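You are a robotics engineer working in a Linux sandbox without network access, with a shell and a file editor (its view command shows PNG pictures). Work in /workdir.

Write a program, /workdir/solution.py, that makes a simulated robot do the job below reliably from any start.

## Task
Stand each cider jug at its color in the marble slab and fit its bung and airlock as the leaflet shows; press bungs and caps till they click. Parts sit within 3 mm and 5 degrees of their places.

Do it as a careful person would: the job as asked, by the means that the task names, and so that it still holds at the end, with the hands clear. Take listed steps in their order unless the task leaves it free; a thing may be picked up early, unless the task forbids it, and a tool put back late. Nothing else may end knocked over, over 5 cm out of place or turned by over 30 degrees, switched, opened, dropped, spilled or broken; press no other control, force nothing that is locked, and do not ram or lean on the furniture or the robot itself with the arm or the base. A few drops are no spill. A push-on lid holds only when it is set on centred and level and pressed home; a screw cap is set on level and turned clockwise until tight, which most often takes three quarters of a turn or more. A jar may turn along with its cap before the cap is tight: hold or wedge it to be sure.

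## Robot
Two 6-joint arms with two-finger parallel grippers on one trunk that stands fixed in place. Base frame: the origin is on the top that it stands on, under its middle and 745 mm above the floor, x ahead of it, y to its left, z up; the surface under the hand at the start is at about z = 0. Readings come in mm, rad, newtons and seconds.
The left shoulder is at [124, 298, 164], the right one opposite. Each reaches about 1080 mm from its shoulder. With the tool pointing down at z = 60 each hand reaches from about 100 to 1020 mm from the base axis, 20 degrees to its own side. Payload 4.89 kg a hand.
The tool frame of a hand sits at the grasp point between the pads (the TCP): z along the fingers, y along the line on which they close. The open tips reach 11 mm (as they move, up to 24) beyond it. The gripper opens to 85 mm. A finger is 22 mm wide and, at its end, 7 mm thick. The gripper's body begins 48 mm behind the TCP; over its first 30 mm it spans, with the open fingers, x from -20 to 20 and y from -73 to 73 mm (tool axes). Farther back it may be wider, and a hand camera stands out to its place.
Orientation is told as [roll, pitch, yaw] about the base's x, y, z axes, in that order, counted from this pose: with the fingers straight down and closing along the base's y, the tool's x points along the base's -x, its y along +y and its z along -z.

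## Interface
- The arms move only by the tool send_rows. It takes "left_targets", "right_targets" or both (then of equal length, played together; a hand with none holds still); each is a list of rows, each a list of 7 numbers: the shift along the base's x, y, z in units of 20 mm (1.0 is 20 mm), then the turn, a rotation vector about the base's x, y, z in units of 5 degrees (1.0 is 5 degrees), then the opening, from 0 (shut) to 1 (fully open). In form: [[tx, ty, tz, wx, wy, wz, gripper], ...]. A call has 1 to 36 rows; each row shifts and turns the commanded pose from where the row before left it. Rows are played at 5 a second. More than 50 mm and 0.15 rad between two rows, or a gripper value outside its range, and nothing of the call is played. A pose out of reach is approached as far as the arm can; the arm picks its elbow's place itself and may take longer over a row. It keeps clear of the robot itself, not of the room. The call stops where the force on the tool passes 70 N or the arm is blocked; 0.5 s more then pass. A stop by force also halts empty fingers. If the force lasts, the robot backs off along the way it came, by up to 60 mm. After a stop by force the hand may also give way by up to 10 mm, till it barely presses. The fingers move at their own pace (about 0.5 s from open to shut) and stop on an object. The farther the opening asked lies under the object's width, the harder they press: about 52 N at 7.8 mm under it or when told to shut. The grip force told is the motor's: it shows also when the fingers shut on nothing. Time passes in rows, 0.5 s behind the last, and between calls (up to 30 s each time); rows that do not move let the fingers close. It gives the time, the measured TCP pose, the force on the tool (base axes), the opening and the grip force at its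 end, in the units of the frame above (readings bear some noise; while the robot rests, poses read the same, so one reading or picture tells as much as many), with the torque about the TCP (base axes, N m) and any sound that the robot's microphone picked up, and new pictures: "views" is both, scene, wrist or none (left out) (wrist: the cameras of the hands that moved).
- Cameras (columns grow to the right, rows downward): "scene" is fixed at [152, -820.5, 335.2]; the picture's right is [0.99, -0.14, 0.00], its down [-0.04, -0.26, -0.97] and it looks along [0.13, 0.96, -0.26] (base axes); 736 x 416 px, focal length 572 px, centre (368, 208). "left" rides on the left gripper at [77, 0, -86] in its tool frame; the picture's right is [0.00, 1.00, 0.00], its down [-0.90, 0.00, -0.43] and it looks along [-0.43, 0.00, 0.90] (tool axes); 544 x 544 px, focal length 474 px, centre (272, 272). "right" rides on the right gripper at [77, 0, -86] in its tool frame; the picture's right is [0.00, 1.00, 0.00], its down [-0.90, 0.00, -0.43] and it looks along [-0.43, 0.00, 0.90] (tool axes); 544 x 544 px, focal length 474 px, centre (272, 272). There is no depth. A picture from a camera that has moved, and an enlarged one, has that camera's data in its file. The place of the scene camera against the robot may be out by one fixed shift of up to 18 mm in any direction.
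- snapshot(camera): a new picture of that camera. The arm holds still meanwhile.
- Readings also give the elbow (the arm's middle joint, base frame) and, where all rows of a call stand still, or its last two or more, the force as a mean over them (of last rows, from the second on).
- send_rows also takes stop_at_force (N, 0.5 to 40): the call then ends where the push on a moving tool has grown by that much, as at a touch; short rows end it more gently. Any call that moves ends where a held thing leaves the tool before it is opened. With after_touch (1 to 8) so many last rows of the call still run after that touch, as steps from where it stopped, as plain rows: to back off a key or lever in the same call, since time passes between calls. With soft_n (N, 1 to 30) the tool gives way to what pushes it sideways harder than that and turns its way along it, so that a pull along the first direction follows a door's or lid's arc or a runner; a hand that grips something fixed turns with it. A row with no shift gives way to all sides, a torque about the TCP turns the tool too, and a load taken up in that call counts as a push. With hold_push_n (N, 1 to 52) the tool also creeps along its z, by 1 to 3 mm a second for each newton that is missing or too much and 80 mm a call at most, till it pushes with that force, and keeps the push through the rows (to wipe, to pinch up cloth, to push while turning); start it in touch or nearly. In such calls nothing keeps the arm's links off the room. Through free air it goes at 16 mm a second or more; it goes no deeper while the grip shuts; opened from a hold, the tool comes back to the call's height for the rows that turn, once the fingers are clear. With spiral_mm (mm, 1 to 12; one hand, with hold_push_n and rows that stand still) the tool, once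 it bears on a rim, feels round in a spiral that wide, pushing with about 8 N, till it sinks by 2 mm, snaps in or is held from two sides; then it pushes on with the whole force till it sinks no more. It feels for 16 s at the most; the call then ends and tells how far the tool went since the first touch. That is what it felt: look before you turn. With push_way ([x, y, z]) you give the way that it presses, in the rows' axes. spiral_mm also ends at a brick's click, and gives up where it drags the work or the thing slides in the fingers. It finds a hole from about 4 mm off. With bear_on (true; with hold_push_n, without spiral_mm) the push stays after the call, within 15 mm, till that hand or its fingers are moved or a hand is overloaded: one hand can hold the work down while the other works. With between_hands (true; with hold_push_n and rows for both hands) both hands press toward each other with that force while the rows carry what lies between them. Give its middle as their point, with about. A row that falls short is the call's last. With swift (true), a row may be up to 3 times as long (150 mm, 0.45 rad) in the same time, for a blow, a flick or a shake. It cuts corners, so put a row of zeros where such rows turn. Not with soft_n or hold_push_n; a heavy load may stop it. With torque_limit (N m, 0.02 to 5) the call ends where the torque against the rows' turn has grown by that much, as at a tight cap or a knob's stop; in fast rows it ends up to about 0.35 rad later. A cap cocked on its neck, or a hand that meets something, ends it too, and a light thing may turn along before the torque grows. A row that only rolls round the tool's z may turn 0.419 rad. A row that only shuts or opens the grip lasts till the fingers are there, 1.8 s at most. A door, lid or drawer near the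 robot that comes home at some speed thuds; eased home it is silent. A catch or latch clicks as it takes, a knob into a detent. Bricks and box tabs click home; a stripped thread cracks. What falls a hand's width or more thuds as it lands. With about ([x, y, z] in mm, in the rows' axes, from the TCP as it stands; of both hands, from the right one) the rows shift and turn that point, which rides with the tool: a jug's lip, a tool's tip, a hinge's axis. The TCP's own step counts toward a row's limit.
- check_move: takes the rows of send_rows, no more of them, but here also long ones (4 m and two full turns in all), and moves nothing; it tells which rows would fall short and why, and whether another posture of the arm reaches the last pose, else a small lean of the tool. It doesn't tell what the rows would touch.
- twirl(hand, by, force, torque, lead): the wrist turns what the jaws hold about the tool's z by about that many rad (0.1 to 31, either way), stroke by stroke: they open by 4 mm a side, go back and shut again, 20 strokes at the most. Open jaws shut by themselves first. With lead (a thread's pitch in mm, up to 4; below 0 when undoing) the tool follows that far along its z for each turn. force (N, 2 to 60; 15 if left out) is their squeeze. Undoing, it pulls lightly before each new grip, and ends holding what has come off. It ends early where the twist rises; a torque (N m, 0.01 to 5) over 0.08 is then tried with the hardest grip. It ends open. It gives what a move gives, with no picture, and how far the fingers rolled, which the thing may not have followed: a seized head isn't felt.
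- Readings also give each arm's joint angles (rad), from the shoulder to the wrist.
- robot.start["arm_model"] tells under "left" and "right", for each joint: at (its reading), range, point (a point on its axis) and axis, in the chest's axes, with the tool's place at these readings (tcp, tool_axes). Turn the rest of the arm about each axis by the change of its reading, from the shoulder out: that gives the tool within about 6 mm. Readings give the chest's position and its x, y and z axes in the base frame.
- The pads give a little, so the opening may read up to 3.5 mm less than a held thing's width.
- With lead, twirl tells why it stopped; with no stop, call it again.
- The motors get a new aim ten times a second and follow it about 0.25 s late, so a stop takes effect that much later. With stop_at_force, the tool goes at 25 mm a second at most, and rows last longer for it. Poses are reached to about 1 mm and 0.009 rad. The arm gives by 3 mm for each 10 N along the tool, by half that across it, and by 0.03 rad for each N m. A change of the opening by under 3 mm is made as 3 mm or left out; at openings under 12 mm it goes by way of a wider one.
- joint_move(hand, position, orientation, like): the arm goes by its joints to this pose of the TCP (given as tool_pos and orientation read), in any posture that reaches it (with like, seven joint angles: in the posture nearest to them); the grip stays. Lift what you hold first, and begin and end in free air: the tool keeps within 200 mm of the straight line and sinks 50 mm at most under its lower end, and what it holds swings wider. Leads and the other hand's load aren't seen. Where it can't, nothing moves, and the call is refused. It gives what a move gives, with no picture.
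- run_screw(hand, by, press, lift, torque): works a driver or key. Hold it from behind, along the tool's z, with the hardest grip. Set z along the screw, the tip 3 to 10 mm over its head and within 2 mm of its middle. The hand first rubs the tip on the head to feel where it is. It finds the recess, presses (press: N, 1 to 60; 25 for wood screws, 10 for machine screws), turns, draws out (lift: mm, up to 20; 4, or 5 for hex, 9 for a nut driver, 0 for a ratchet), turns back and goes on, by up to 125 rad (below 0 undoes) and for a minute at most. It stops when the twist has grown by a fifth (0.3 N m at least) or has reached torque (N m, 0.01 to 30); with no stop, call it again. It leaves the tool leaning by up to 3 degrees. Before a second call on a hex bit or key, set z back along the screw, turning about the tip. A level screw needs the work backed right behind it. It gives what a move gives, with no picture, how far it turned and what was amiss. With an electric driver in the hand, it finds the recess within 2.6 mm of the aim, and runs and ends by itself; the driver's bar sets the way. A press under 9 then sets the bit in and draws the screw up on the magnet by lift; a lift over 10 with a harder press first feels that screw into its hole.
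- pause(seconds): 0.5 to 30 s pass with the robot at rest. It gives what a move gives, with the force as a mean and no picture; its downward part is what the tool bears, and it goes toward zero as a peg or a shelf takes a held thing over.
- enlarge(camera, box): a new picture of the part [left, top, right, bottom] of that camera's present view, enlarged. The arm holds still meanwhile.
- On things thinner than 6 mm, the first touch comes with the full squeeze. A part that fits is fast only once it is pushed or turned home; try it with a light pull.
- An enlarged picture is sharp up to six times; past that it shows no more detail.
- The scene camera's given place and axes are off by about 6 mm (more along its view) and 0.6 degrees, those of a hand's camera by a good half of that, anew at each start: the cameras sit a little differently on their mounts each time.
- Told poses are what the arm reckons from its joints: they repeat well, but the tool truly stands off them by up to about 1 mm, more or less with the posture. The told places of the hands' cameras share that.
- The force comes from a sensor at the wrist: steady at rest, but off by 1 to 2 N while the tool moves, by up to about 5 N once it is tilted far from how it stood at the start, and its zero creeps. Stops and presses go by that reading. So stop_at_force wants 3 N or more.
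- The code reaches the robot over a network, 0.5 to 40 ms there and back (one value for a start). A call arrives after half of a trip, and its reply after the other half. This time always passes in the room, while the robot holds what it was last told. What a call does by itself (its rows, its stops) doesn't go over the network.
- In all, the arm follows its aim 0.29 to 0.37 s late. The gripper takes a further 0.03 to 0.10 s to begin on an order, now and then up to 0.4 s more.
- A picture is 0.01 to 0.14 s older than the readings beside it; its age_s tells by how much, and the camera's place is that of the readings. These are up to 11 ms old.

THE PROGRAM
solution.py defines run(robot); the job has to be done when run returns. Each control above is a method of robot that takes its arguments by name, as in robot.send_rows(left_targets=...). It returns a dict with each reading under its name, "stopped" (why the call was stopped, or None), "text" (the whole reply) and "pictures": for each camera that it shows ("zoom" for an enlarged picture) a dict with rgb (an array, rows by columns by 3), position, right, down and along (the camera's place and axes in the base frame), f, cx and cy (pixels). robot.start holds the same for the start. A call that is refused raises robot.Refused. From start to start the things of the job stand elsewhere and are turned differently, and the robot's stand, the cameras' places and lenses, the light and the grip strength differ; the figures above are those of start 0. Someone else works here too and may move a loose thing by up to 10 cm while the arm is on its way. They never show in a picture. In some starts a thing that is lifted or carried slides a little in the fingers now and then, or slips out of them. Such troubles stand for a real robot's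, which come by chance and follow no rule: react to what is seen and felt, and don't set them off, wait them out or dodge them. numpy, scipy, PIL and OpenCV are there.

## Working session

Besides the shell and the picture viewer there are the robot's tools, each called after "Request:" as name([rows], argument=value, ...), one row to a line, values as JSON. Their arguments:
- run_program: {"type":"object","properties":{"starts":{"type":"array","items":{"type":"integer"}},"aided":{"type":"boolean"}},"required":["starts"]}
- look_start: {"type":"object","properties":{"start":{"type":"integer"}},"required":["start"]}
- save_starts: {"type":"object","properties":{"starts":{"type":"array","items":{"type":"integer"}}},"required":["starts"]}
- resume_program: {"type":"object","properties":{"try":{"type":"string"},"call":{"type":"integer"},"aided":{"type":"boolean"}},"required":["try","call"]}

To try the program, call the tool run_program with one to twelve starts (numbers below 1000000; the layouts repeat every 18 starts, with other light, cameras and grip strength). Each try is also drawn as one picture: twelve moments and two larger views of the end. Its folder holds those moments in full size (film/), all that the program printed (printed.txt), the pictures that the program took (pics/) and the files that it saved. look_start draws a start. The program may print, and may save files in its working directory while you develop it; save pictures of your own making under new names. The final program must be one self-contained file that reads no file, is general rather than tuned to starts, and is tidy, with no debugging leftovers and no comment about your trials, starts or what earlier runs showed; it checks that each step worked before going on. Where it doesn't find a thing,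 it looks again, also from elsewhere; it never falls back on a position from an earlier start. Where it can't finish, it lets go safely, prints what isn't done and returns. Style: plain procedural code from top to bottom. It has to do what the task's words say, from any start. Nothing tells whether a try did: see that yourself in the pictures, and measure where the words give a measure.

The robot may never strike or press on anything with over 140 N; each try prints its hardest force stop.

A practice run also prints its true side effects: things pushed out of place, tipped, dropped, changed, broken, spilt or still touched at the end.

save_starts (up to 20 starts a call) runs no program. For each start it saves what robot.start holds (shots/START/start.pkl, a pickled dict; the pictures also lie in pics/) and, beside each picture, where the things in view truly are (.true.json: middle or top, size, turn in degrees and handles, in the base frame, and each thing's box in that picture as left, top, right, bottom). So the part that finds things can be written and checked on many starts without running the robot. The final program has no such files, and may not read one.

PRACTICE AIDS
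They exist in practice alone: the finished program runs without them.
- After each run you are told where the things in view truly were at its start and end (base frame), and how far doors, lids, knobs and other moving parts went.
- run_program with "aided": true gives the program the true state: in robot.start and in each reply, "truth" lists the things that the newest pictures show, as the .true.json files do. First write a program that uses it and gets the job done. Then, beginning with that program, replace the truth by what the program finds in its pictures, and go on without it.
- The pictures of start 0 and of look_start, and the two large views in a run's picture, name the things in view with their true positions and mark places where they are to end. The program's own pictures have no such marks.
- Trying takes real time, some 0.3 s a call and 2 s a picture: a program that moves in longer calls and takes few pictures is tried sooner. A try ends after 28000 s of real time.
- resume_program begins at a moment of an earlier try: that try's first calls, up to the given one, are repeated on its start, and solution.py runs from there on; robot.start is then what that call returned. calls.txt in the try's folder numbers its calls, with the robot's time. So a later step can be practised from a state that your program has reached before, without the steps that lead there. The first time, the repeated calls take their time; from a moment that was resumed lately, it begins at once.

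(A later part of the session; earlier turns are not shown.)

View /tmp/s.png

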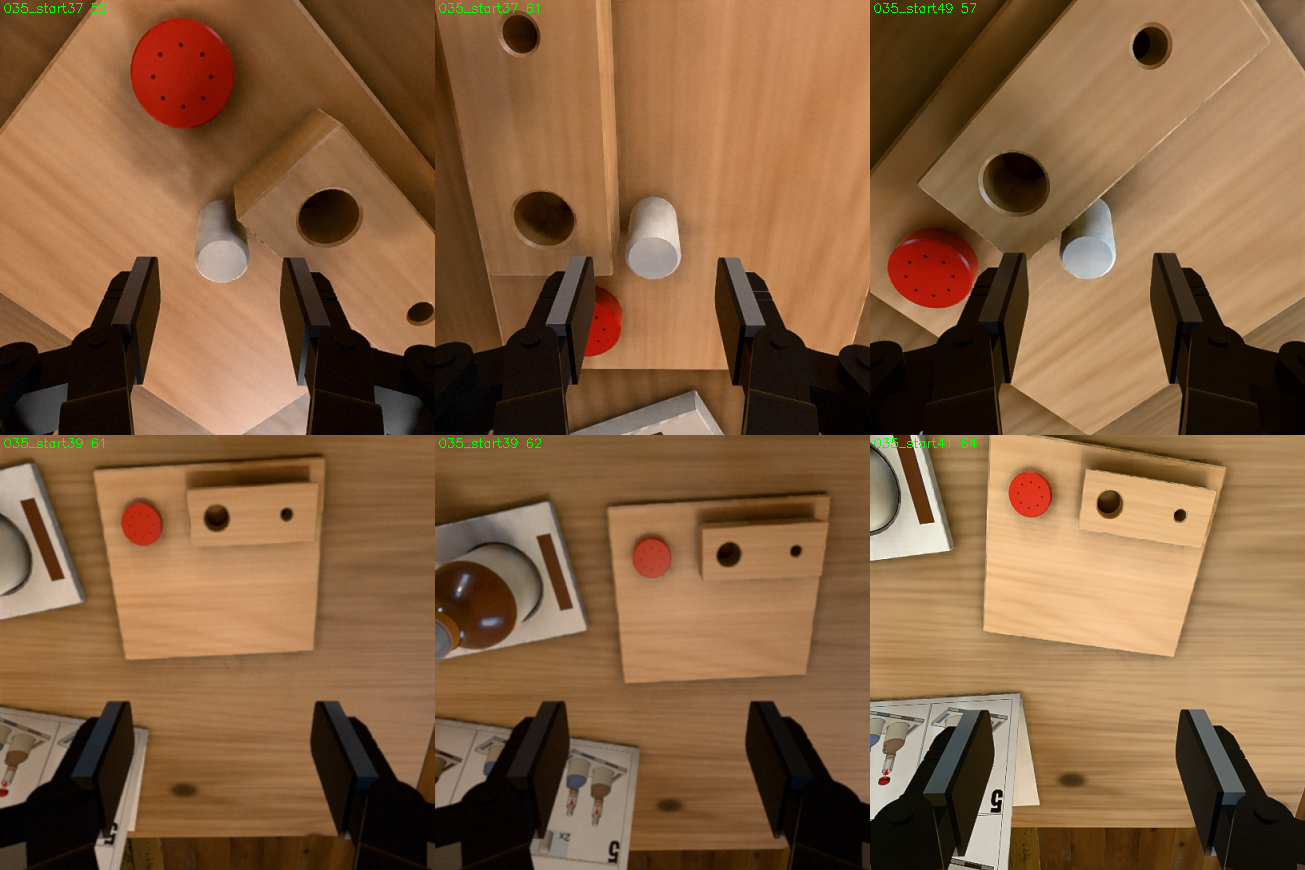

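```bash
cd /workdir; ls; wc -l core.py; cat mk.sh; cat devtail.py
```

```text
__pycache__
aided.py
aided3.py
bench.py
by.py
core.py
core_022.py
cstat.py
devtail.py
ed.py
exp_head.py
exp_tail.py
ff.py
ff2.py
ff3.py
full.py
h1.py
h2.py
h3.py
head2.py
hf.py
hf2.py
hf3.py
hf4.py
hf5.py
hf6.py
ld.py
lib0.py
mk.sh
mkexp.py
mkset.py
mont.py
mounts.pkl
opt1.py
opt2.py
opt3.py
pics
rep.py
runs
shots
solution.py
start0
t1.py
t10.py
t1b.py
t2.py
t3.py
t4.py
t5.py
t6.py
t7.py
t8.py
t9.py
tab.py
v0.py
v1.py
vis.py
757 core.py
cd /workdir; cat core.py devtail.py > solution.py; python3 -m py_compile solution.py


# ================= DEV HARNESS (logging only) =================
import pickle as _pickle, sys as _sys, time as _time
_F=open('out.txt','w'); _LOG=[]; _T={'t':0,'truth':[],'kind':'','pics':0}
def _say(*a): print(f"[{_T['t']:.0f}]",*a,file=_F,flush=True)
def _r(x): return np.round(np.asarray(x,float),1).tolist()
_NM={'jug':'stoneware','bung':'bung','chamber':'chamber','float':'float','cap':'airlock cap','slab':'slab'}
def _true(kind,near):
    c=[t for t in _T['truth'] if _NM[kind] in t['name']]
    if not c: return None,None
    t=min(c,key=lambda t:apart(t['centre'],near))
    return np.array([*t['centre'][:2],t['foot_top_z'][1]])-(heading(t['yaw']) if kind=='jug' else 0),t
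def _cmp(kind,top):
    p,t=_true(kind,top)
    return '' if t is None else f"err {_r(top-p)} tyaw {t['yaw']} tilt {t['tilt']}"
class _Robot:
    def __init__(s,r): s.r=r; s.start=r.start; s.Refused=r.Refused
    def __getattr__(s,n):
        def f(**k):
            r=getattr(s.r,n)(**k)
            _T['t']=r.get('t',_T['t']); _T['truth']=r.get('truth',_T['truth']); _T['calls']=_T.get('calls',0)+1
            if n=='send_rows':
                ex=[l[:100] for l in r['text'].split('\n') if not l.startswith(('left_','right_','chest','t:','head pan','left joints','right joints','stops so far')) and 'as much as was asked' not in l]
                if ex: _say('   !!',ex)
            if r.get('pictures'):
                st=[f.f_code.co_name for f in _frames()]
                for h,p in r['pictures'].items():
                    _LOG.append({**{a:b for a,b in r.items() if a!='pictures'},**({a:b for a,b in _T['arms'][h].reply.items() if a.startswith(h)} if h in _T.get('arms',{}) else {}),'hand':h,'tag':_T['kind']+' '+'/'.join({'place_part':'check_fitted','set_in':'measure_hold'}.get(x,x) for x in st[::-1] if (x!='place_part' or not {'take','set_in'}&set(st)) and (x!='set_in' or 'locate_seat' not in st) and x in('calibrate','survey','locate_part','take','locate_seat','set_in','place_part','press_home','align_handle')),'call':_T['calls'],'mount':_T.get('arms',{}).get(h) and _T['arms'][h].mount,'pictures':{h:{**p,'rgb':cv2.imencode('.jpg',p['rgb'],[1,97,cv2.IMWRITE_JPEG_SAMPLING_FACTOR,cv2.IMWRITE_JPEG_SAMPLING_FACTOR_444])[1]}}})
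            return r
        return f
def _frames():
    f=_sys._getframe()
    while f: yield f; f=f.f_back
def _wrap(name,after):
    fn=globals()[name]
    def w(*a,**k):
        out=fn(*a,**k); after(out,*a); return out
    w.__name__=name
    globals()[name]=w
_wrap('make_arm',lambda o,*a:_T.setdefault('arms',{}).update({o.hand:o}))
_wrap('solve_mount',lambda o,*a:_say('mount',_r(o[0][:3]),np.degrees(o[0][3:]).round(2),round(o[1],2),len(a[0])))
_wrap('seek',lambda o,arm,name,*a:_say(f'#{len(_LOG)-1} seek',name,_r(o['top']),'sup %.2f'%o['support'],_cmp(name.split()[0],o['top']),round(o.get('yaw',0),1) or ''))
_wrap('choose_grasp',lambda o,arm,kind,top,facing:_say('grasp',o,'facing %.1f'%facing))
_wrap('handle_yaw',lambda o,v,top,*a:_say('handle %.1f'%o,_cmp('jug',top)))
def _hold(o,arm,view,kind,yaw,twist,lean):
    p=measured(arm)[0]; n=-grasp_pose(kind,np.zeros(3),yaw,lean)[0]
    _say(f'#{len(_LOG)-1} hold: slide',_r((o[1]-n)@turned(yaw)),'turn',_r(Rotation.from_matrix(o[0]@tool_axes(yaw,lean).T).as_rotvec(degrees=True)),'sup %.2f'%_T['sup'],'w',arm.reply[arm.hand+'_gripper_width'],_cmp(kind,p+o[1]))
_wrap('measure_hold',_hold)
_wrap('fit_part',lambda o,*a:_T.update(sup=max(o['support'],_T.get('sup',0))))
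_wrap('look',lambda o,*a:_T.update(sup=0))
def _sf(o,view,kind,top):
    if _sys._getframe(2).f_code.co_name in('take','place_part'): _say(f'#{len(_LOG)-1} close',_r(o['top']-top),'sup %.2f'%o['support'],_cmp(_T['kind'],o['top']))
_wrap('fit_standing',_sf)
_send=send
def send(arm,place,axes,step=40.0,rest=0,**o):
    out=_send(arm,place,axes,step,rest,**o); r=arm.reply; h=arm.hand
    if o.get('stop_at_force') and (not out or o['stop_at_force']!=8): _say('  guard',o['stop_at_force'],'through' if out else 'stopped','off',_r(measured(arm)[0]-place),'F',r[h+'_ft_force'])
    if _sys._getframe(1).f_code.co_name=='press_home' and not o:
        _T['F']=_T.get('F',[])+[round(push_felt(arm))]
        if arm.clicked or not out: _say('  press',_T.pop('F'),'z',r[h+'_tool_pos'][2],arm.clicked)
    return out
_attempt=attempt
def attempt(arm,step,*a):
    if step.__name__=='place_part': _T['kind']=a[0]; _say('=====',arm.hand,a[0],'call',_T.get('calls'))
    return _attempt(arm,step,*a)
_wrap('withdraw',lambda o,arm,*a:_say('WITHDRAW',o))
_wrap('align_handle',lambda o,arm,*a:_say('slab yaw %.1f sup %.2f'%(arm.slab['yaw'],arm.slab['support'])))
_print=print
def print(*a,**k):
    if not k: _say('PRINT',*a)
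    _print(*a,**k)
_run=run
def run(robot):
    try: _run(_Robot(robot))
    finally: _pickle.dump(_LOG,open('log.pkl','wb'))
def _fp(o,view,kind,top,*a):
    if _sys._getframe(2).f_code.co_name=='set_in': _say('  base',_r(o['top']-top),'s %.2f'%o['support'])
_wrap('fit_part',_fp)
```

```bash
cd /workdir; sed -n 1,420p core.py
```

```text
"""Stands two cider jugs in the marble slab and fits each with its bung and airlock.

Each arm serves the board on its own side and finds everything with its hand camera.
The leaflet's order is kept: jugs, bungs, chambers, floats, caps. Units are mm, degrees and newtons.
A thing's place is the middle of its top.
"""
from types import SimpleNamespace

import cv2
import numpy as np
from scipy.optimize import least_squares
from scipy.spatial.transform import Rotation

UP = np.array([0.0, 0.0, 1.0])
TOOL_DOWN = np.diag([-1.0, 1.0, -1.0])
SIDES = {"left": 1, "right": -1}
GLAZES = ("blue", "brown")
FULL_OPENING = 85.0
SHUT_TIPS = 23.7        # how far the shut finger tips reach beyond the TCP
CAMERA_BEHIND = 77.0    # how far the hand camera stands out from the tool's axis
TRAVEL = 320.0          # TCP height at which a held part clears everything on the top
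HOVER = 34.0            # TCP height over a part's top for the last look before gripping it
CLEARANCE = 22.0        # how much wider than a part the fingers open
SLAB_TOP = 18.0
RECESS = 55.0           # from the slab's middle to each recess
ATTEMPTS = 4

# stands, seat: height of the top on the board and when fitted.   grip: TCP over the top when held.
# width, squeeze: the part's width and how far under it the fingers are sent.
# base: the part that it goes into.   entry: how deep it goes in.
# proud: how far over its seat it may stop when set in with a light push.
# pace: mm a row while feeling for the seat; the cap goes slowly, as a jolt shifts the float under it.
PARTS = {
    "jug": dict(stands=154, seat=148, grip=3.0, width=35, squeeze=9, base=None, entry=12, proud=3.0, pace=3),
    "bung": dict(stands=60, seat=160, grip=13.7, width=33, squeeze=11, base="jug", entry=16, proud=13.5, pace=3),
    "chamber": dict(stands=96, seat=208, grip=-7.0, width=34, squeeze=6, base="bung", entry=34, proud=2.0, pace=3),
    "float": dict(stands=49, seat=200, grip=2.7, width=22, squeeze=6, base="chamber", entry=15, proud=8.0, pace=3),
    "cap": dict(stands=24, seat=211, grip=12.7, width=40, squeeze=8, base="chamber", entry=9, proud=4.5, pace=1.2),
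}

# hull: (height, radius) of the rings that make up the silhouette.
# rings: (height, radius, sense) of sharp inner edges.   tones: weights of red, green, blue that rise into the part.
SHAPES = {
    "jug": dict(hull=[(-1, 17), (-50, 37.3), (-55, 39), (-58.8, 39.4)], rings=[(0, 12.3, 1)], tones=[(-0.5, -0.6, 0.1)]),
    "bung": dict(hull=[(0, 15.4), (-2.5, 16.4), (-12.3, 16.3)], rings=[(0, 5.95, -1)],
                 tones=[(0.7, 0, -1), (0.5, 0.3, -0.5)]),
    "chamber": dict(hull=[(-0.5, 17), (-48, 17)], rings=[(-0.5, 17, 1), (-0.5, 15.4, -1)],
                    tones=[(-1, -0.5, 1.4), (0.1, 0.8, 0.6)]),
    "float": dict(hull=[(0, 9.5), (-2.5, 11), (-37, 11)], rings=[], tones=[(0, 0, 1), (-0.7, 0, 1)]),
    "cap": dict(hull=[(0, 18.9), (-2.2, 19.6), (-12, 19.6)], rings=[], tones=[(1, -1.2, 0)]),
}
# In the hand's shade the float may be darker than its background; in its chamber only its top shows well.
SHADED = {**SHAPES, "float": dict(hull=SHAPES["float"]["hull"], rings=[(0, 9.5, 1)],
                                  tones=[(0, 0, 1), (0, 0, -1), (1, 0, 0), (-1, 0, 0)])}
FITTED = {**SHAPES, "float": dict(hull=[(0, 10)], rings=[], tones=[(0.4, 0.4, 0.4)])}

# (radius, height) along the middle of a jug's handle
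HANDLE = np.array([(20, -12.5), (23, -12.3), (26, -13), (29, -15), (32, -18.5), (34.5, -22.5), (36.5, -26.5),
                   (38.5, -32), (40, -33)])


class Trouble(Exception):
    """A step did not work out."""


# ---------------------------------------------------------------- geometry

def heading(yaw):
    return np.array([np.cos(np.radians(yaw)), np.sin(np.radians(yaw)), 0.0])


def turned(yaw, pitch=0.0):
    return Rotation.from_euler("ZY", [yaw, pitch], degrees=True).as_matrix()


def tool_axes(yaw, lean=0.0):
    """The tool pointing down, leaning about the line on which its fingers close."""
    return turned(yaw, lean) @ TOOL_DOWN


def wrap(angle):
    return (angle + 180) % 360 - 180


def at_height(place, height):
    return np.array([place[0], place[1], height], float)


def apart(one, other):
    return float(np.hypot(one[0] - other[0], one[1] - other[1]))


def ramp(values, low, high):
    return np.clip((values - low) / (high - low), 0, 1)


# ---------------------------------------------------------------- pictures

def camera_of(picture, mount):
    """The camera's place and axes, corrected by its mount's shift and turn."""
    axes = np.array([picture["right"], picture["down"], picture["along"]], float)
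    return {"place": np.array(picture["position"], float) + mount[:3] @ axes,
            "axes": Rotation.from_rotvec(mount[3:]).as_matrix() @ axes,
            "f": picture["f"], "centre": np.array([picture["cx"], picture["cy"]]) - 0.5}


def make_view(picture, mount):
    """A picture with its camera and, for each colour of the job, a map of where it shows."""
    rgb = cv2.GaussianBlur(np.asarray(picture["rgb"], np.float32), (0, 0), 0.8)
    red, green, blue = np.moveaxis(np.log(rgb + 8), 2, 0)
    redness, yellowness = red - green, green - blue
    light = rgb.max(axis=2) / max(float(np.percentile(rgb.max(axis=2), 70)), 1.0)
    grey = ramp(np.abs(redness) + np.abs(yellowness), 0.55, 0.25)
    colours = {
        "blue": ramp(yellowness, -0.2, -0.45) * ramp(redness, 0.15, -0.05),
        "brown": ramp(redness, 0.36, 0.48) * ramp(redness, 1.15, 0.9) * ramp(light, 0.95, 0.75) * ramp(light, 0.08, 0.16),
        "orange": ramp(redness + yellowness, 0.95, 1.3) * ramp(redness, 1.0, 0.8) * ramp(light, 0.45, 0.65),
        "red": ramp(redness, 0.8, 1.15) * ramp(light, 0.15, 0.3),
        "grey": grey * ramp(light, 0.15, 0.3),
        "white": grey * ramp(light, 0.6, 0.95),
        "dark": ramp(light, 0.4, 0.15),
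    }
    return {**camera_of(picture, mount), "picture": picture, "rgb": rgb, "colours": colours}


def project(view, points):
    local = (points - view["place"]) @ view["axes"].T
    return view["centre"] + view["f"] * local[..., :2] / np.maximum(local[..., 2:], 1.0)


def sample(image, pixels):
    pixels = pixels.astype(np.float32)
    return cv2.remap(image, pixels[..., 0], pixels[..., 1], cv2.INTER_LINEAR)


def candidates(view, pattern, near, reach, count):
    """The best places near a point for a pattern of coloured rings (height, inner, outer, colour, weight)."""
    cell = 1.5
    half = int((reach + max(ring[2] for ring in pattern)) / cell) + 1
    grid = np.stack(np.meshgrid(*[np.arange(-half, half + 1) * cell] * 2), axis=-1)
    distance = np.linalg.norm(grid, axis=2)
    score = np.zeros(distance.shape)
    for height, inner, outer, colour, weight in pattern:
        plane = np.dstack([grid + near[:2], np.full(distance.shape, near[2] + height)])
        middle = slice(half - int(outer / cell), half + int(outer / cell) + 1)
        ring = ((distance >= inner) & (distance <= outer))[middle, middle].astype(np.float32)
        score += weight * cv2.filter2D(sample(view["colours"][colour], project(view, plane)), -1, ring / ring.sum())
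    score[distance > reach] = -1
    found = []
    for _ in range(count):
        best = np.unravel_index(score.argmax(), score.shape)
        found.append((near + [*grid[best], 0], float(score[best])))
        score[np.linalg.norm(grid - grid[best], axis=2) < 25] = -1
    return found


def contrast(view, pixels, normals, offsets, tones):
    """The relative rise of any of the tones into an outline at offsets along its normals, and which points are in view."""
    at = pixels[:, None] + offsets[:, None] * normals[:, None]
    outer, inner = sample(view["rgb"], at - normals[:, None]), sample(view["rgb"], at + normals[:, None])
    shown = ((at > 2) & (at < np.array(view["rgb"].shape[1::-1]) - 3)).all(axis=(1, 2))
    level = (inner + outer).max(axis=2).mean(axis=1, keepdims=True) / 2
    return ((inner - outer) @ np.array(tones).T).max(axis=2) / (level + 20) * shown[:, None], shown


def fit_outline(view, outline, tones, guess, spread, search):
    """Fits outline(values) -> (points, tangents) to the picture's edges; support is the share that lies on one."""
    guess, spread = np.array(guess, float), np.array(spread, float)
    values = guess.copy()
    for stage, reach in enumerate((search, 5, 3, 2, 1.5)):
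        points, tangents = outline(values)
        pixels = project(view, points)
        along = project(view, points + 0.1 * tangents) - pixels
        normals = along[:, ::-1] * [1, -1] / np.linalg.norm(along, axis=1, keepdims=True)
        slopes = 100 * np.stack([((project(view, outline(values + nudge)[0]) - pixels) * normals).sum(axis=1)
                                 for nudge in np.diag(spread / 100)], axis=1)
        offsets = np.arange(-reach, reach + 0.1, 0.25)
        rise, shown = contrast(view, pixels, normals, offsets, tones)
        if stage == 0:
            shifts = np.stack(np.meshgrid(offsets[::2], offsets[::2]), axis=-1).reshape(-1, 2)
            shifts = shifts[np.linalg.norm(shifts, axis=1) <= reach]
            index = np.round((normals @ shifts.T + reach) * 4).astype(int)
            votes = np.tanh(np.take_along_axis(rise, index, axis=1) / 0.25).sum(axis=0)
            miss, trust = normals @ shifts[votes.argmax()], shown * 1.0
        else:
            miss = offsets[rise.argmax(axis=1)]
            trust = (np.abs(miss) < reach) * ramp(rise.max(axis=1), 0.02, 0.1)
        weight = trust
        for _ in range(5):
            step = np.linalg.solve(slopes.T @ (slopes * weight[:, None]) + np.eye(len(values)),
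                                   slopes.T @ (weight * miss) + (guess - values) / spread)
            weight = trust / (1 + ((miss - slopes @ step) / (0.35 * min(reach, 5))) ** 2)
        values = values + step * spread
    good = trust * (np.abs(miss - slopes @ step) < 1)
    return {"values": values, "support": good.sum() / max(shown.sum(), 0.6 * len(shown)), "good": good,
            "edges": pixels + miss[:, None] * normals, "normals": normals}


# ---------------------------------------------------------------- the slab

def slab_outline(values):
    """The long sides and the two colour bars of the slab at (x, y, z, yaw), with the marble to their right."""
    lines = [((-125, 68), (125, 68), 20), ((125, -68), (-125, -68), 20)]
    for x in (-115, 115):
        lines += [((x + 7.3, -37), (x + 7.3, 37), 20), ((x + 5, 39.7), (x - 5, 39.7), 8),
                  ((x - 7.3, 37), (x - 7.3, -37), 20), ((x - 5, -39.7), (x + 5, -39.7), 8)]
    axes = np.array([heading(values[3]), heading(values[3] + 90)])
    points = np.concatenate([np.linspace(start, end, count) for start, end, count in lines])
    tangents = np.concatenate([np.tile(np.sign(np.subtract(end, start)), (count, 1)) for start, end, count in lines])
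    return values[:3] + points @ axes, tangents @ axes


def fit_slab(view, middle, yaw, search=12):
    fit = fit_outline(view, slab_outline, [(-0.3, -0.7, 0)], [*middle, yaw], [4, 4, 4, 3], search)
    return {**fit, "top": at_height(fit["values"], SLAB_TOP), "yaw": wrap(fit["values"][3])}


def find_slab(view, glaze, near, reach):
    """The slab, found by its empty recess of one colour. Its yaw points to the blue end."""
    pattern = [(-12, 0, 36, glaze, 0.5), (0, 46, 52, "white", 0.5)]
    recess, score = candidates(view, pattern, near, reach + RECESS, 1)[0]
    if score < 0.6:
        return None

    def shows(colour, distance):
        strips = [recess + distance * heading(yaw) + np.outer(range(-38, 39, 4), heading(yaw + 90)) for yaw in range(360)]
        return sample(view["colours"][colour], project(view, np.array(strips))).mean(axis=1)

    bar = 2 * shows(glaze, 60) - shows(glaze, 49) - shows(glaze, 71) - shows("white", 60) + shows("white", 71)
    end = np.convolve(np.tile(bar, 3), np.ones(5), "same")[360:720].argmax()
    fits = [fit_slab(view, recess - RECESS * heading(way), way if glaze == "blue" else way + 180)
            for way in (end - 3, end, end + 3)]
    fit = max(fits, key=lambda fit: fit["support"])
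    return fit if fit["support"] > 0.55 else None


def solve_mount(sightings):
    """The camera's shift and turn on its mount that make views of the slab from several sides agree."""
    def misses(unknown):
        points = slab_outline([*unknown[6:8], SLAB_TOP + 0.8, unknown[8]])[0]
        rows = [((project(camera_of(picture, unknown[:6]), points) - fit["edges"]) * fit["normals"]).sum(axis=1) * fit["good"]
                for picture, fit in sightings]
        return np.concatenate(rows + [unknown[:6] / [2, 2, 4, 0.003, 0.003, 0.003]])

    start = np.concatenate([np.zeros(6), sightings[0][1]["values"][[0, 1, 3]]])
    result = least_squares(misses, start, x_scale=[1, 1, 1, 0.003, 0.003, 0.003, 1, 1, 0.3])
    return result.x[:6], float(np.sqrt(np.mean(result.fun ** 2)))


# ---------------------------------------------------------------- the parts

def round_outline(view, shape, top):
    """The silhouette and sharp rings of an upright round part, as points about its top and their tangents."""
    eye = view["place"] - top
    outward = np.array([heading(angle) for angle in range(0, 360, 4)])
    around = np.cross(UP, outward)
    heights, radii = np.array(shape["hull"], float).T
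    scale = eye[2] / (eye[2] - heights)
    ring = (np.outer(outward @ eye, 1 - scale) + radii * scale).argmax(axis=1)
    points, tangents = [outward * radii[ring, None] + UP * heights[ring, None]], [around]
    for height, radius, sense in shape["rings"]:
        points.append((outward * radius + UP * height)[::2])
        tangents.append(sense * around[::2])
    return np.concatenate(points), np.concatenate(tangents)


def fit_part(view, shape, top, spread=(4, 4, 0.1), search=14, squash=np.eye(3)):
    points, tangents = round_outline(view, shape, top)
    fit = fit_outline(view, lambda place: (place + points @ squash, tangents), shape["tones"], top, spread, search)
    return {**fit, "top": fit["values"]}


def fit_standing(view, shape, top):
    """An upright part near a place, at that height unless its size in the picture clearly tells another."""
    level = fit_part(view, shape, top)
    if level["support"] > 0.6:
        return level
    sight = (view["place"] - top) / (view["place"] - top)[2]
    others = [fit_part(view, shape, top + rise * sight, (4, 4, 4)) for rise in (-12, -6, 6, 12)]
    free = max(others, key=lambda fit: fit["support"])
    return free if free["support"] > level["support"] + 0.2 else level


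def colour_pattern(kind, glaze):
    return {"jug": [(-45, 22, 35, glaze, 1), (-60, 47, 54, glaze, -0.7), (0, 0, 8, "dark", 0.3)],
            "bung": [(0, 8, 14.5, "orange", 1), (-6, 22, 27, "orange", -1), (0, 0, 4, "orange", -0.5)],
            "chamber": [(-24, 0, 14, "grey", 1), (-24, 27, 33, "grey", -0.7), (-20, 0, 8, "white", -0.2)],
            "float": [(0, 0, 9, "white", 1), (0, 15, 19, "white", -0.7)],
            "cap": [(0, 0, 17, "red", 1), (-6, 25, 30, "red", -1)]}[kind]


def find_part(view, kind, glaze, near, reach):
    """The upright part of this kind that is best seen within reach of a place."""
    least = 0.1 if kind == "chamber" else 0.5
    fits = [{**fit_standing(view, SHAPES[kind], top), "score": score}
            for top, score in candidates(view, colour_pattern(kind, glaze), near, reach, 6) if score > least]
    return max((fit for fit in fits if fit["support"] > 0.55), key=lambda fit: fit["support"] + fit["score"] / 2, default=None)


def find_fitted(view, kind, glaze, near, reach):
    """A part that sits on top of the jug of this colour in the slab (or that jug itself)."""
    lip, score = candidates(view, colour_pattern("jug", glaze), at_height(near, PARTS["jug"]["seat"]), reach, 1)[0]
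    if score < 0.3:
        return None
    fits = [fit_part(view, FITTED[kind], at_height(start, PARTS[kind]["seat"]))
            for start in (fit_part(view, SHAPES["jug"], lip)["top"], lip, near)]
    return max((fit for fit in fits if fit["support"] > 0.42), key=lambda fit: fit["support"], default=None)


def handle_yaw(view, top, near, reach):
    """The way that a jug's handle points: that in which both of its sides show as edges."""
    yaws = near + np.arange(-reach, reach, 0.5)
    across = np.arange(-5.5, 5.6, 0.25)
    middles = top + HANDLE[:, :1] * np.array([[heading(yaw)] for yaw in yaws]) + HANDLE[:, 1:] * UP
    spots = middles[:, :, None] + across[:, None] * np.array([[[heading(yaw + 90)]] for yaw in yaws])
    tones = np.log(sample(view["rgb"], project(view, spots).reshape(len(yaws), -1, 2)) + 20).reshape(spots.shape)
    change = np.tanh(np.linalg.norm(tones[:, :, 4:] - tones[:, :, :-4], axis=3) / 0.3)
    side = np.exp(-0.5 * ((across[2:-2] - 3.4) / 0.6) ** 2)
    return wrap(yaws[np.sqrt((change @ side) * (change @ side[::-1])).mean(axis=1).argmax()])


# ---------------------------------------------------------------- moving an arm

def measured(arm):
    axes = Rotation.from_euler("xyz", arm.reply[arm.hand + "_orientation"]).as_matrix() @ TOOL_DOWN
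    return np.array(arm.reply[arm.hand + "_tool_pos"], float), axes


def push_felt(arm):
    return arm.reply[arm.hand + "_ft_force"][2]


def make_row(shift, turn, opening):
    return [*map(float, shift / 20), *map(float, np.degrees(turn) / 5), float(np.clip(opening / FULL_OPENING, 0, 1))]


def send(arm, place, axes, step=40.0, rest=0, **options):
    """Moves the tool on a straight line, keeps track of the commanded pose and tells whether it got through."""
    shift, turn = place - arm.place, Rotation.from_matrix(axes @ arm.axes.T).as_rotvec()
    count = int(max(1, np.ceil(np.linalg.norm(shift) / step), np.ceil(np.linalg.norm(turn) / 0.14)))
    rows = [make_row(shift / count, turn / count, arm.opening)] * count + [make_row(0 * shift, 0 * turn, arm.opening)] * rest
    for first in range(0, len(rows), 36):
        arm.reply = arm.robot.send_rows(**{arm.hand + "_targets": rows[first:first + 36]}, views="none", **options)
        arm.clicked = arm.clicked or any(line.startswith("heard") and ("snap" in line or "click" in line)
                                         for line in arm.reply["text"].splitlines())
        if arm.reply["stopped"]:
            break
    reached, reached_axes = measured(arm)
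    if not arm.reply["stopped"]:
        free = not options and np.linalg.norm(reached - place) < 3 and abs(push_felt(arm)) < 10
        arm.place, arm.axes = place + (0.25 * (reached - place) if free else 0), axes
    elif "measured" in arm.reply["stopped"]:
        arm.place, arm.axes = reached, reached_axes
    else:
        share = np.clip((reached - arm.place) @ shift / max(shift @ shift, 1e-9), -20, 1)
        arm.place = arm.place + share * shift
        arm.axes = Rotation.from_rotvec(max(share, 0) * turn).as_matrix() @ arm.axes
    return not arm.reply["stopped"]


def holds(arm):
    """Tells whether a part is between the fingers. The grip slackens for a moment while a part slides in it."""
    if arm.reply[arm.hand + "_finger_force"] < 8 and arm.reply[arm.hand + "_gripper_width"] > arm.opening + 1.5:
        send(arm, arm.place, arm.axes, rest=4)
    return arm.reply[arm.hand + "_finger_force"] > 3 and arm.reply[arm.hand + "_gripper_width"] > 12


def move(arm, place, axes=None, step=40.0):
    """A move through free air. It goes on after a stop for a part that has only slid in the fingers."""
    axes = arm.axes if axes is None else axes
    for _ in range(3):
        through = send(arm, place, axes, step)
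        slid = not through and "left the tool" in arm.reply["stopped"]
        if arm.taken and not holds(arm):
            raise Trouble("it slipped out of the fingers")
        if not slid:
            break
    if not through or np.linalg.norm(measured(arm)[0] - place) > 6:
        raise Trouble("the arm did not get through")


def set_fingers(arm, opening):
    arm.opening = opening
    send(arm, arm.place, arm.axes, rest=2)


def travel(arm, place, axes):
    """Goes straight up to the travelling height and then over a place."""
    if abs(arm.place[2] - TRAVEL) > 3:
        move(arm, at_height(arm.place, TRAVEL), step=30)
    move(arm, at_height(place, TRAVEL), axes, step=30 if arm.taken else 45)


def in_reach(arm, poses):
    rows, place, axes = [], arm.place, arm.axes
    for next_place, next_axes in poses:
        rows.append(make_row(next_place - place, Rotation.from_matrix(next_axes @ axes.T).as_rotvec(), arm.opening))
        place, axes = next_place, next_axes
    return "every row is in reach" in arm.robot.check_move(**{arm.hand + "_targets": rows})["text"]


def park(arm):
    travel(arm, [330, 520 * SIDES[arm.hand]], tool_axes(0))


# ---------------------------------------------------------------- looking

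def look(arm):
    reply = arm.robot.snapshot(camera=arm.hand)
    return make_view(reply["pictures"][arm.hand], arm.mount)


def seek(arm, name, find, near, yaw, ahead):
    """Looks for a thing from over a place, then from around it; ends with it that far ahead of the camera.

    A held part is not carried farther out, where the leaflet stands.
    """
    stand_off = (CAMERA_BEHIND - ahead) * heading(yaw)
    for around in ((0, 0), (-60, 0), (70, 0), (0, 110), (0, -110), (90, 130), (90, -130), (-70, 130), (-70, -130)):
        if arm.taken and around[0] > 0:
```

```bash
cd /workdir; sed -n 420,760p core.py
```

```text
        if arm.taken and around[0] > 0:
            continue
        spot, reach = near + [*around, 0], 140
        for _ in range(3):
            viewpoint = (at_height(spot + stand_off, TRAVEL), tool_axes(yaw))
            if not in_reach(arm, [(at_height(arm.place, TRAVEL), arm.axes), viewpoint]):
                break
            travel(arm, *viewpoint)
            view = look(arm)
            found = find(view, spot, reach)
            if found is None:
                break
            if apart(found["top"], spot) < 25:
                return {**found, "view": view}
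            spot, reach = at_height(found["top"], near[2]), 40
    raise Trouble(f"the {name} is not to be seen")


def calibrate(arm):
    """Finds the slab and, by looking at it from several sides and heights, how the camera sits on the hand."""
    in_front = np.array([310.0, 80.0, SLAB_TOP])
    slab = seek(arm, "slab", lambda view, spot, reach: find_slab(view, "blue", spot, reach), in_front, 0, CAMERA_BEHIND)
    pictures = [slab["view"]["picture"]]
    for height, yaw in ((300, -45), (210, -45), (210, 45), (210, 135), (300, 135)):
        move(arm, at_height(slab["top"], height), tool_axes(-SIDES[arm.hand] * yaw))
        pictures.append(look(arm)["picture"])
    for _ in range(2):
        views = [make_view(picture, arm.mount) for picture in pictures]
        fits = [find_slab(view, "blue", slab["top"], 20) or find_slab(view, "brown", slab["top"], 20) for view in views]
        sightings = [(picture, fit) for picture, fit in zip(pictures, fits) if fit]
        mount, error = solve_mount(sightings) if len(sightings) >= 5 else (None, np.inf)
        if error > 1.0:
            raise Trouble("the views of the slab do not agree")
        arm.mount = mount
    arm.slab = sightings[0][1]


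def survey(arm, glazes):
    """Finds the jug on this arm's side of the slab and notes where to look for the other parts of its board."""
    def find_jug(view, spot, reach):
        jugs = [(find_part(view, "jug", glaze, spot, reach), glaze) for glaze in glazes]
        return max(({**jug, "glaze": glaze} for jug, glaze in jugs if jug), key=lambda jug: jug["score"], default=None)

    beside = at_height(arm.slab["top"] + [50, 290 * SIDES[arm.hand], 0], PARTS["jug"]["stands"])
    jug = seek(arm, "jug", find_jug, beside, 0, CAMERA_BEHIND)
    arm.glaze = jug["glaze"]
    arm.last_seen = {kind: at_height(jug["top"] - [55, 45, 0], part["stands"]) for kind, part in PARTS.items()}
    arm.last_seen["jug"] = jug["top"]


def recess_offset(arm, yaw):
    """The way from the middle of a slab with this yaw to the recess for this arm's jug."""
    return RECESS * heading(yaw) * (1 if arm.glaze == "blue" else -1)


def locate_part(arm, kind):
    """Where a part stands now and which way it faces. The small parts face the way that their board does."""
    found = seek(arm, kind, lambda view, spot, reach: find_part(view, kind, arm.glaze, spot, reach),
                 arm.last_seen[kind], 0, 50 if kind == "jug" else CAMERA_BEHIND)
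    arm.last_seen[kind] = top = found["top"]
    if kind == "jug":
        return top, handle_yaw(found["view"], top, 0, 180)
    if kind == "bung":
        chamber = find_part(found["view"], "chamber", arm.glaze, at_height(top, PARTS["chamber"]["stands"]), 75)
        if chamber and abs(apart(chamber["top"], top) - 63) < 4:
            arm.last_seen["chamber"] = chamber["top"]
            arm.board_yaw = np.degrees(np.arctan2(*(top - chamber["top"])[1::-1]))
    return top, arm.board_yaw


def locate_fitted(arm, kind, yaw):
    """Where a part sits on this arm's jug in the slab."""
    found = seek(arm, kind + " in the slab", lambda view, spot, reach: find_fitted(view, kind, arm.glaze, spot, reach),
                 at_height(arm.axis, PARTS[kind]["seat"]), yaw, 35)
    arm.axis = found["top"]
    return found


def locate_seat(arm, kind, yaw):
    """Where the held part's top is to be let go."""
    if kind == "jug":
        arm.slab = seek(arm, "slab", lambda view, spot, reach: find_slab(view, arm.glaze, spot, reach),
                        arm.slab["top"], wrap(2 * arm.slab["yaw"] + 180) / 2, 15)
        arm.axis = arm.slab["top"] + recess_offset(arm, arm.slab["yaw"])
    else:
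        locate_fitted(arm, PARTS[kind]["base"], yaw)
    if kind == "float":
        return at_height(arm.axis, PARTS["chamber"]["seat"] + 1.5 + SHUT_TIPS - PARTS["float"]["grip"])
    return at_height(arm.axis, PARTS[kind]["seat"])


# ---------------------------------------------------------------- taking a part

def grasp_pose(kind, top, yaw, lean):
    """The tool's pose with its pads' ends on a part; a lean keeps the ends where they are, a little higher."""
    axes = tool_axes(yaw, lean)
    return top + UP * (PARTS[kind]["grip"] - 19 + lean / 6) - 19 * axes[:, 2], axes


def choose_grasp(arm, kind, top, facing):
    """The tool's turn against the part, and its lean, with which the arm reaches both the part and its seat.

    The fingers keep off a jug's handle, and stand askew to the row of small parts to keep off the neighbours.
    Where they were blocked, they come from other sides.
    """
    if kind == "jug":
        options = [(180, 0), (0, 0)]
    else:
        options = [(twist, lean) for lean in (0, 4, 8, 12, 16, 20) for twist in np.roll([45, 135, 0, 90], -arm.blocked)[:2]]
    seat = at_height(arm.slab["top"] + recess_offset(arm, arm.slab["yaw"]), PARTS[kind]["seat"])
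    for twist, lean in options:
        start, axes = grasp_pose(kind, top, facing + twist, lean)
        end, end_axes = grasp_pose(kind, seat, arm.slab["yaw"] + twist, lean)
        over = (at_height(start, TRAVEL), axes)
        margin = [(start + nudge, axes) for nudge in ([-3, -3, -2], [-3, 3, -2], [0, 0, 0])]
        if in_reach(arm, [over, *margin, over, (at_height(end, TRAVEL), end_axes), (end, end_axes)]):
            return twist, lean
    raise Trouble("it is out of reach")


def lower(arm, place):
    """Lowers the open fingers, ready to stop at a touch."""
    if not send(arm, place, arm.axes, stop_at_force=8) and arm.place[2] > place[2] + 2:
        arm.blocked += 1
        raise Trouble("the fingers met something on the way down")


def grip(arm, kind, top, yaw, lean):
    """Lowers the open fingers round a part from close over it and shuts them."""
    place, axes = grasp_pose(kind, top, yaw, lean)
    move(arm, at_height(place, top[2] + HOVER), axes)
    lower(arm, place)
    set_fingers(arm, PARTS[kind]["width"] - PARTS[kind]["squeeze"])
    if not holds(arm):
        raise Trouble("the fingers shut on nothing")


def take(arm, kind):
    """Finds a part, grips it and lifts it to the travelling height. Returns the tool's twist and lean against it."""
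    arm.opening = PARTS[kind]["width"] + CLEARANCE
    top, facing = locate_part(arm, kind)
    twist, lean = choose_grasp(arm, kind, top, facing)
    place, axes = grasp_pose(kind, top, facing + twist, lean)
    travel(arm, place, axes)
    move(arm, at_height(place, max(top[2], PARTS["chamber"]["stands"]) + HOVER))
    lower(arm, at_height(place, top[2] + HOVER))
    view = look(arm)
    close = fit_standing(view, SHADED[kind], top)
    if close["support"] < 0.45 or apart(close["top"], top) > 10:
        raise Trouble("it is no longer where it was seen")
    arm.last_seen[kind] = top = close["top"]
    if kind == "jug" and twist:
        facing = handle_yaw(view, top, facing, 8)
    grip(arm, kind, top, facing + twist, lean)
    arm.taken, arm.blocked = (arm.place, arm.axes), 0
    move(arm, arm.place + 45 * UP, step=15)
    move(arm, at_height(arm.place, TRAVEL), step=30)
    return twist, lean


def let_go(arm):
    arm.taken = None
    set_fingers(arm, arm.reply[arm.hand + "_gripper_width"] + CLEARANCE)
    move(arm, arm.place + 38 * UP, step=20)


# ---------------------------------------------------------------- fitting a part

def measure_hold(arm, view, kind, yaw, twist, lean):
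    """Sees how the part now sits in the fingers.

    Returns the tool's axes that make it face right, and the way from the TCP to its top then.
    """
    place = measured(arm)[0]
    expected = place - grasp_pose(kind, np.zeros(3), yaw, lean)[0]
    across = heading(yaw + 90)
    give = 1 - arm.reply[arm.hand + "_gripper_width"] / 32.6 if kind == "bung" else 0
    fits = [fit_part(view, SHADED[kind], expected + rise * UP, (2, 2, 2), 8, np.eye(3) - give * np.outer(across, across))
            for rise in (0, -3, 3, -6, 6, -9, 9, -12, 12, -15, -18)]
    fit = max(fits, key=lambda fit: fit["support"])
    if fit["support"] < 0.35:
        return tool_axes(yaw, lean), expected - place
    swing = wrap(handle_yaw(view, fit["top"], yaw - twist, 30) - yaw + twist) if kind == "jug" and twist else 0.0
    return tool_axes(yaw - swing, lean), turned(-swing) @ (fit["top"] - place)


def withdraw(arm, place):
    """Draws the held part back to a place, unless a light pull shows that it is stuck and takes the jug along."""
    start = arm.place
    send(arm, start + 9 * UP, arm.axes, step=3, rest=3)
    if push_felt(arm) < arm.load - 3:
        send(arm, start, arm.axes, step=3, stop_at_force=8)
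        return False
    move(arm, place, step=10)
    return True


def set_in(arm, kind, twist, lean):
    """Lowers the held part into its place with a light push, and lets go once it has gone in far enough.

    A bung that drops in without any drag will not catch: it is turned a little and set in again.
    """
    part, further = PARTS[kind], 30 if twist < 90 else -30
    for _ in range(5):
        seat = locate_seat(arm, kind, arm.slab["yaw"] + twist)
        yaw = arm.slab["yaw"] + twist
        clear = (part["entry"] + 32) * UP
        place, axes = grasp_pose(kind, seat, yaw, lean)
        travel(arm, place, axes)
        move(arm, place + clear, step=25)
        view = look(arm)
        axes, to_top = measure_hold(arm, view, kind, yaw, twist, lean)
        if part["base"]:
            base = fit_part(view, SHAPES[part["base"]], arm.axis, search=6)
            if base["support"] > 0.35 and apart(base["top"], seat) < 2:
                seat = at_height(base["top"], seat[2])
        place = at_height(seat - to_top, place[2]) if kind == "float" else seat - to_top
        send(arm, place + (part["entry"] + 8) * UP, axes, step=12, rest=2)
        arm.clicked, arm.load = False, push_felt(arm)
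        send(arm, place - (0 if kind == "float" else 4) * UP, axes, part["pace"], stop_at_force=9 if kind == "bung" else 6)
        if not holds(arm):
            raise Trouble("it slipped out of the fingers")
        proud = measured(arm)[0][2] - place[2]
        loose = kind == "bung" and proud < 3 and not arm.clicked
        if (proud < part["proud"] and not loose) or not withdraw(arm, place + clear):
            let_go(arm)
            return
        if loose:
            twist += further
    raise Trouble("it does not go in")


def place_part(arm, kind):
    """Takes a part to its place and sees that it sits there. A bung or cap still stands proud, to be pressed."""
    set_in(arm, kind, *take(arm, kind))
    if kind in ("bung", "cap"):
        return
    found = locate_fitted(arm, kind, arm.slab["yaw"] + (180 if kind == "jug" else 45))
    seen = fit_standing(found["view"], FITTED[kind], found["top"])
    if seen["top"][2] > PARTS[kind]["seat"] + 6:
        arm.last_seen[kind] = seen["top"]
        raise Trouble("it sits too high")


def press_home(arm, kind):
    """Presses on a bung or cap with the shut finger tips, harder step by step, till it clicks."""
    if arm.clicked:
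        return
    if arm.place[2] > TRAVEL - 3:
        locate_fitted(arm, kind, arm.slab["yaw"] + 45)
    home = at_height(arm.axis, PARTS[kind]["seat"] + SHUT_TIPS)
    axes = tool_axes(arm.slab["yaw"] + 45)
    move(arm, home + 35 * UP, axes)
    set_fingers(arm, 0)
    if send(arm, home - 5 * UP, axes, PARTS[kind]["pace"], stop_at_force=5):
        raise Trouble("it is not there to be pressed")
    for _ in range(20):
        if not send(arm, arm.place - 2.5 * UP, axes) or arm.clicked or push_felt(arm) > 62:
            break
    move(arm, home + 35 * UP, step=20)
    if not arm.clicked:
        raise Trouble("it did not click")


def align_handle(arm, kind):
    """Sees that the jug's handle points to the blue end, and turns the jug in its recess where it does not."""
    arm.opening = PARTS["jug"]["width"] + CLEARANCE
    for allowed in (2.0, 2.5, 3.0, 3.5):
        found = locate_fitted(arm, kind, arm.slab["yaw"] + 180)
        lip = at_height(found["top"], PARTS["jug"]["seat"])
        slabs = [fit_slab(found["view"], at_height(lip, SLAB_TOP) - recess_offset(arm, yaw), yaw)
                 for yaw in arm.slab["yaw"] + np.arange(-30, 31, 5)]
        slab = max(slabs, key=lambda fit: fit["support"])
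        if slab["support"] > 0.4:
            arm.slab = slab
        facing = handle_yaw(found["view"], lip, arm.slab["yaw"], 40)
        if abs(wrap(facing - arm.slab["yaw"])) < allowed:
            return
        travel(arm, lip, tool_axes(facing + 180))
        grip(arm, "jug", lip, facing + 180, 0)
        send(arm, arm.place, tool_axes(arm.slab["yaw"] + 180), rest=2)
        let_go(arm)
    raise Trouble("the handle points the wrong way")


# ---------------------------------------------------------------- the job

def back_off(arm):
    """Ends an attempt safely: a part that is being carried goes back to where it was taken from."""
    taken, arm.taken = arm.taken, None
    if taken and holds(arm):
        place, axes = taken
        send(arm, at_height(arm.place, TRAVEL), arm.axes, step=25)
        send(arm, at_height(place, TRAVEL), axes, step=30)
        send(arm, place + 45 * UP, axes, step=25)
        send(arm, place - 8 * UP, axes, step=3, stop_at_force=6)
    if holds(arm):
        set_fingers(arm, arm.reply[arm.hand + "_gripper_width"] + CLEARANCE)
    send(arm, at_height(arm.place, TRAVEL), arm.axes, step=25)


def attempt(arm, step, *details):
    """Does a step, trying afresh where it goes wrong. Tells whether it worked."""
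    for _ in range(ATTEMPTS):
        try:
            step(arm, *details)
            return True
        except (Trouble, arm.robot.Refused) as trouble:
            print(f"{arm.hand} arm, {step.__name__.replace('_', ' ')}", *details, "-", trouble)
            back_off(arm)
    return False


def make_arm(robot, hand):
    arm = SimpleNamespace(robot=robot, hand=hand, reply=robot.start, opening=FULL_OPENING, mount=np.zeros(6),
                          taken=None, clicked=False, load=0.0, blocked=0, glaze=None, board_yaw=-90.0, done=[])
    arm.place, arm.axes = measured(arm)
    return arm


def run(robot):
    arms = [make_arm(robot, hand) for hand in SIDES]
    for arm in arms:
        attempt(arm, park)
    for arm in arms:
        if attempt(arm, calibrate):
            attempt(arm, survey, [glaze for glaze in GLAZES if all(glaze != other.glaze for other in arms)])
        attempt(arm, park)
    for number, kind in enumerate(PARTS):
        steps = [place_part] + [press_home] * (kind in ("bung", "cap")) + [align_handle] * (kind in ("jug", "bung"))
        for arm in arms:
            if arm.glaze and len(arm.done) == number:
                if all(attempt(arm, step, kind) for step in steps):
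                    arm.done.append(kind)
                attempt(arm, park)
    missing = [f"{glaze} {kind}" for glaze in GLAZES for kind in PARTS
               if not any(arm.glaze == glaze and kind in arm.done for arm in arms)]
    print("Not done: " + ", ".join(missing) if missing else "Both jugs stand in the slab with bungs and airlocks fitted.")
```

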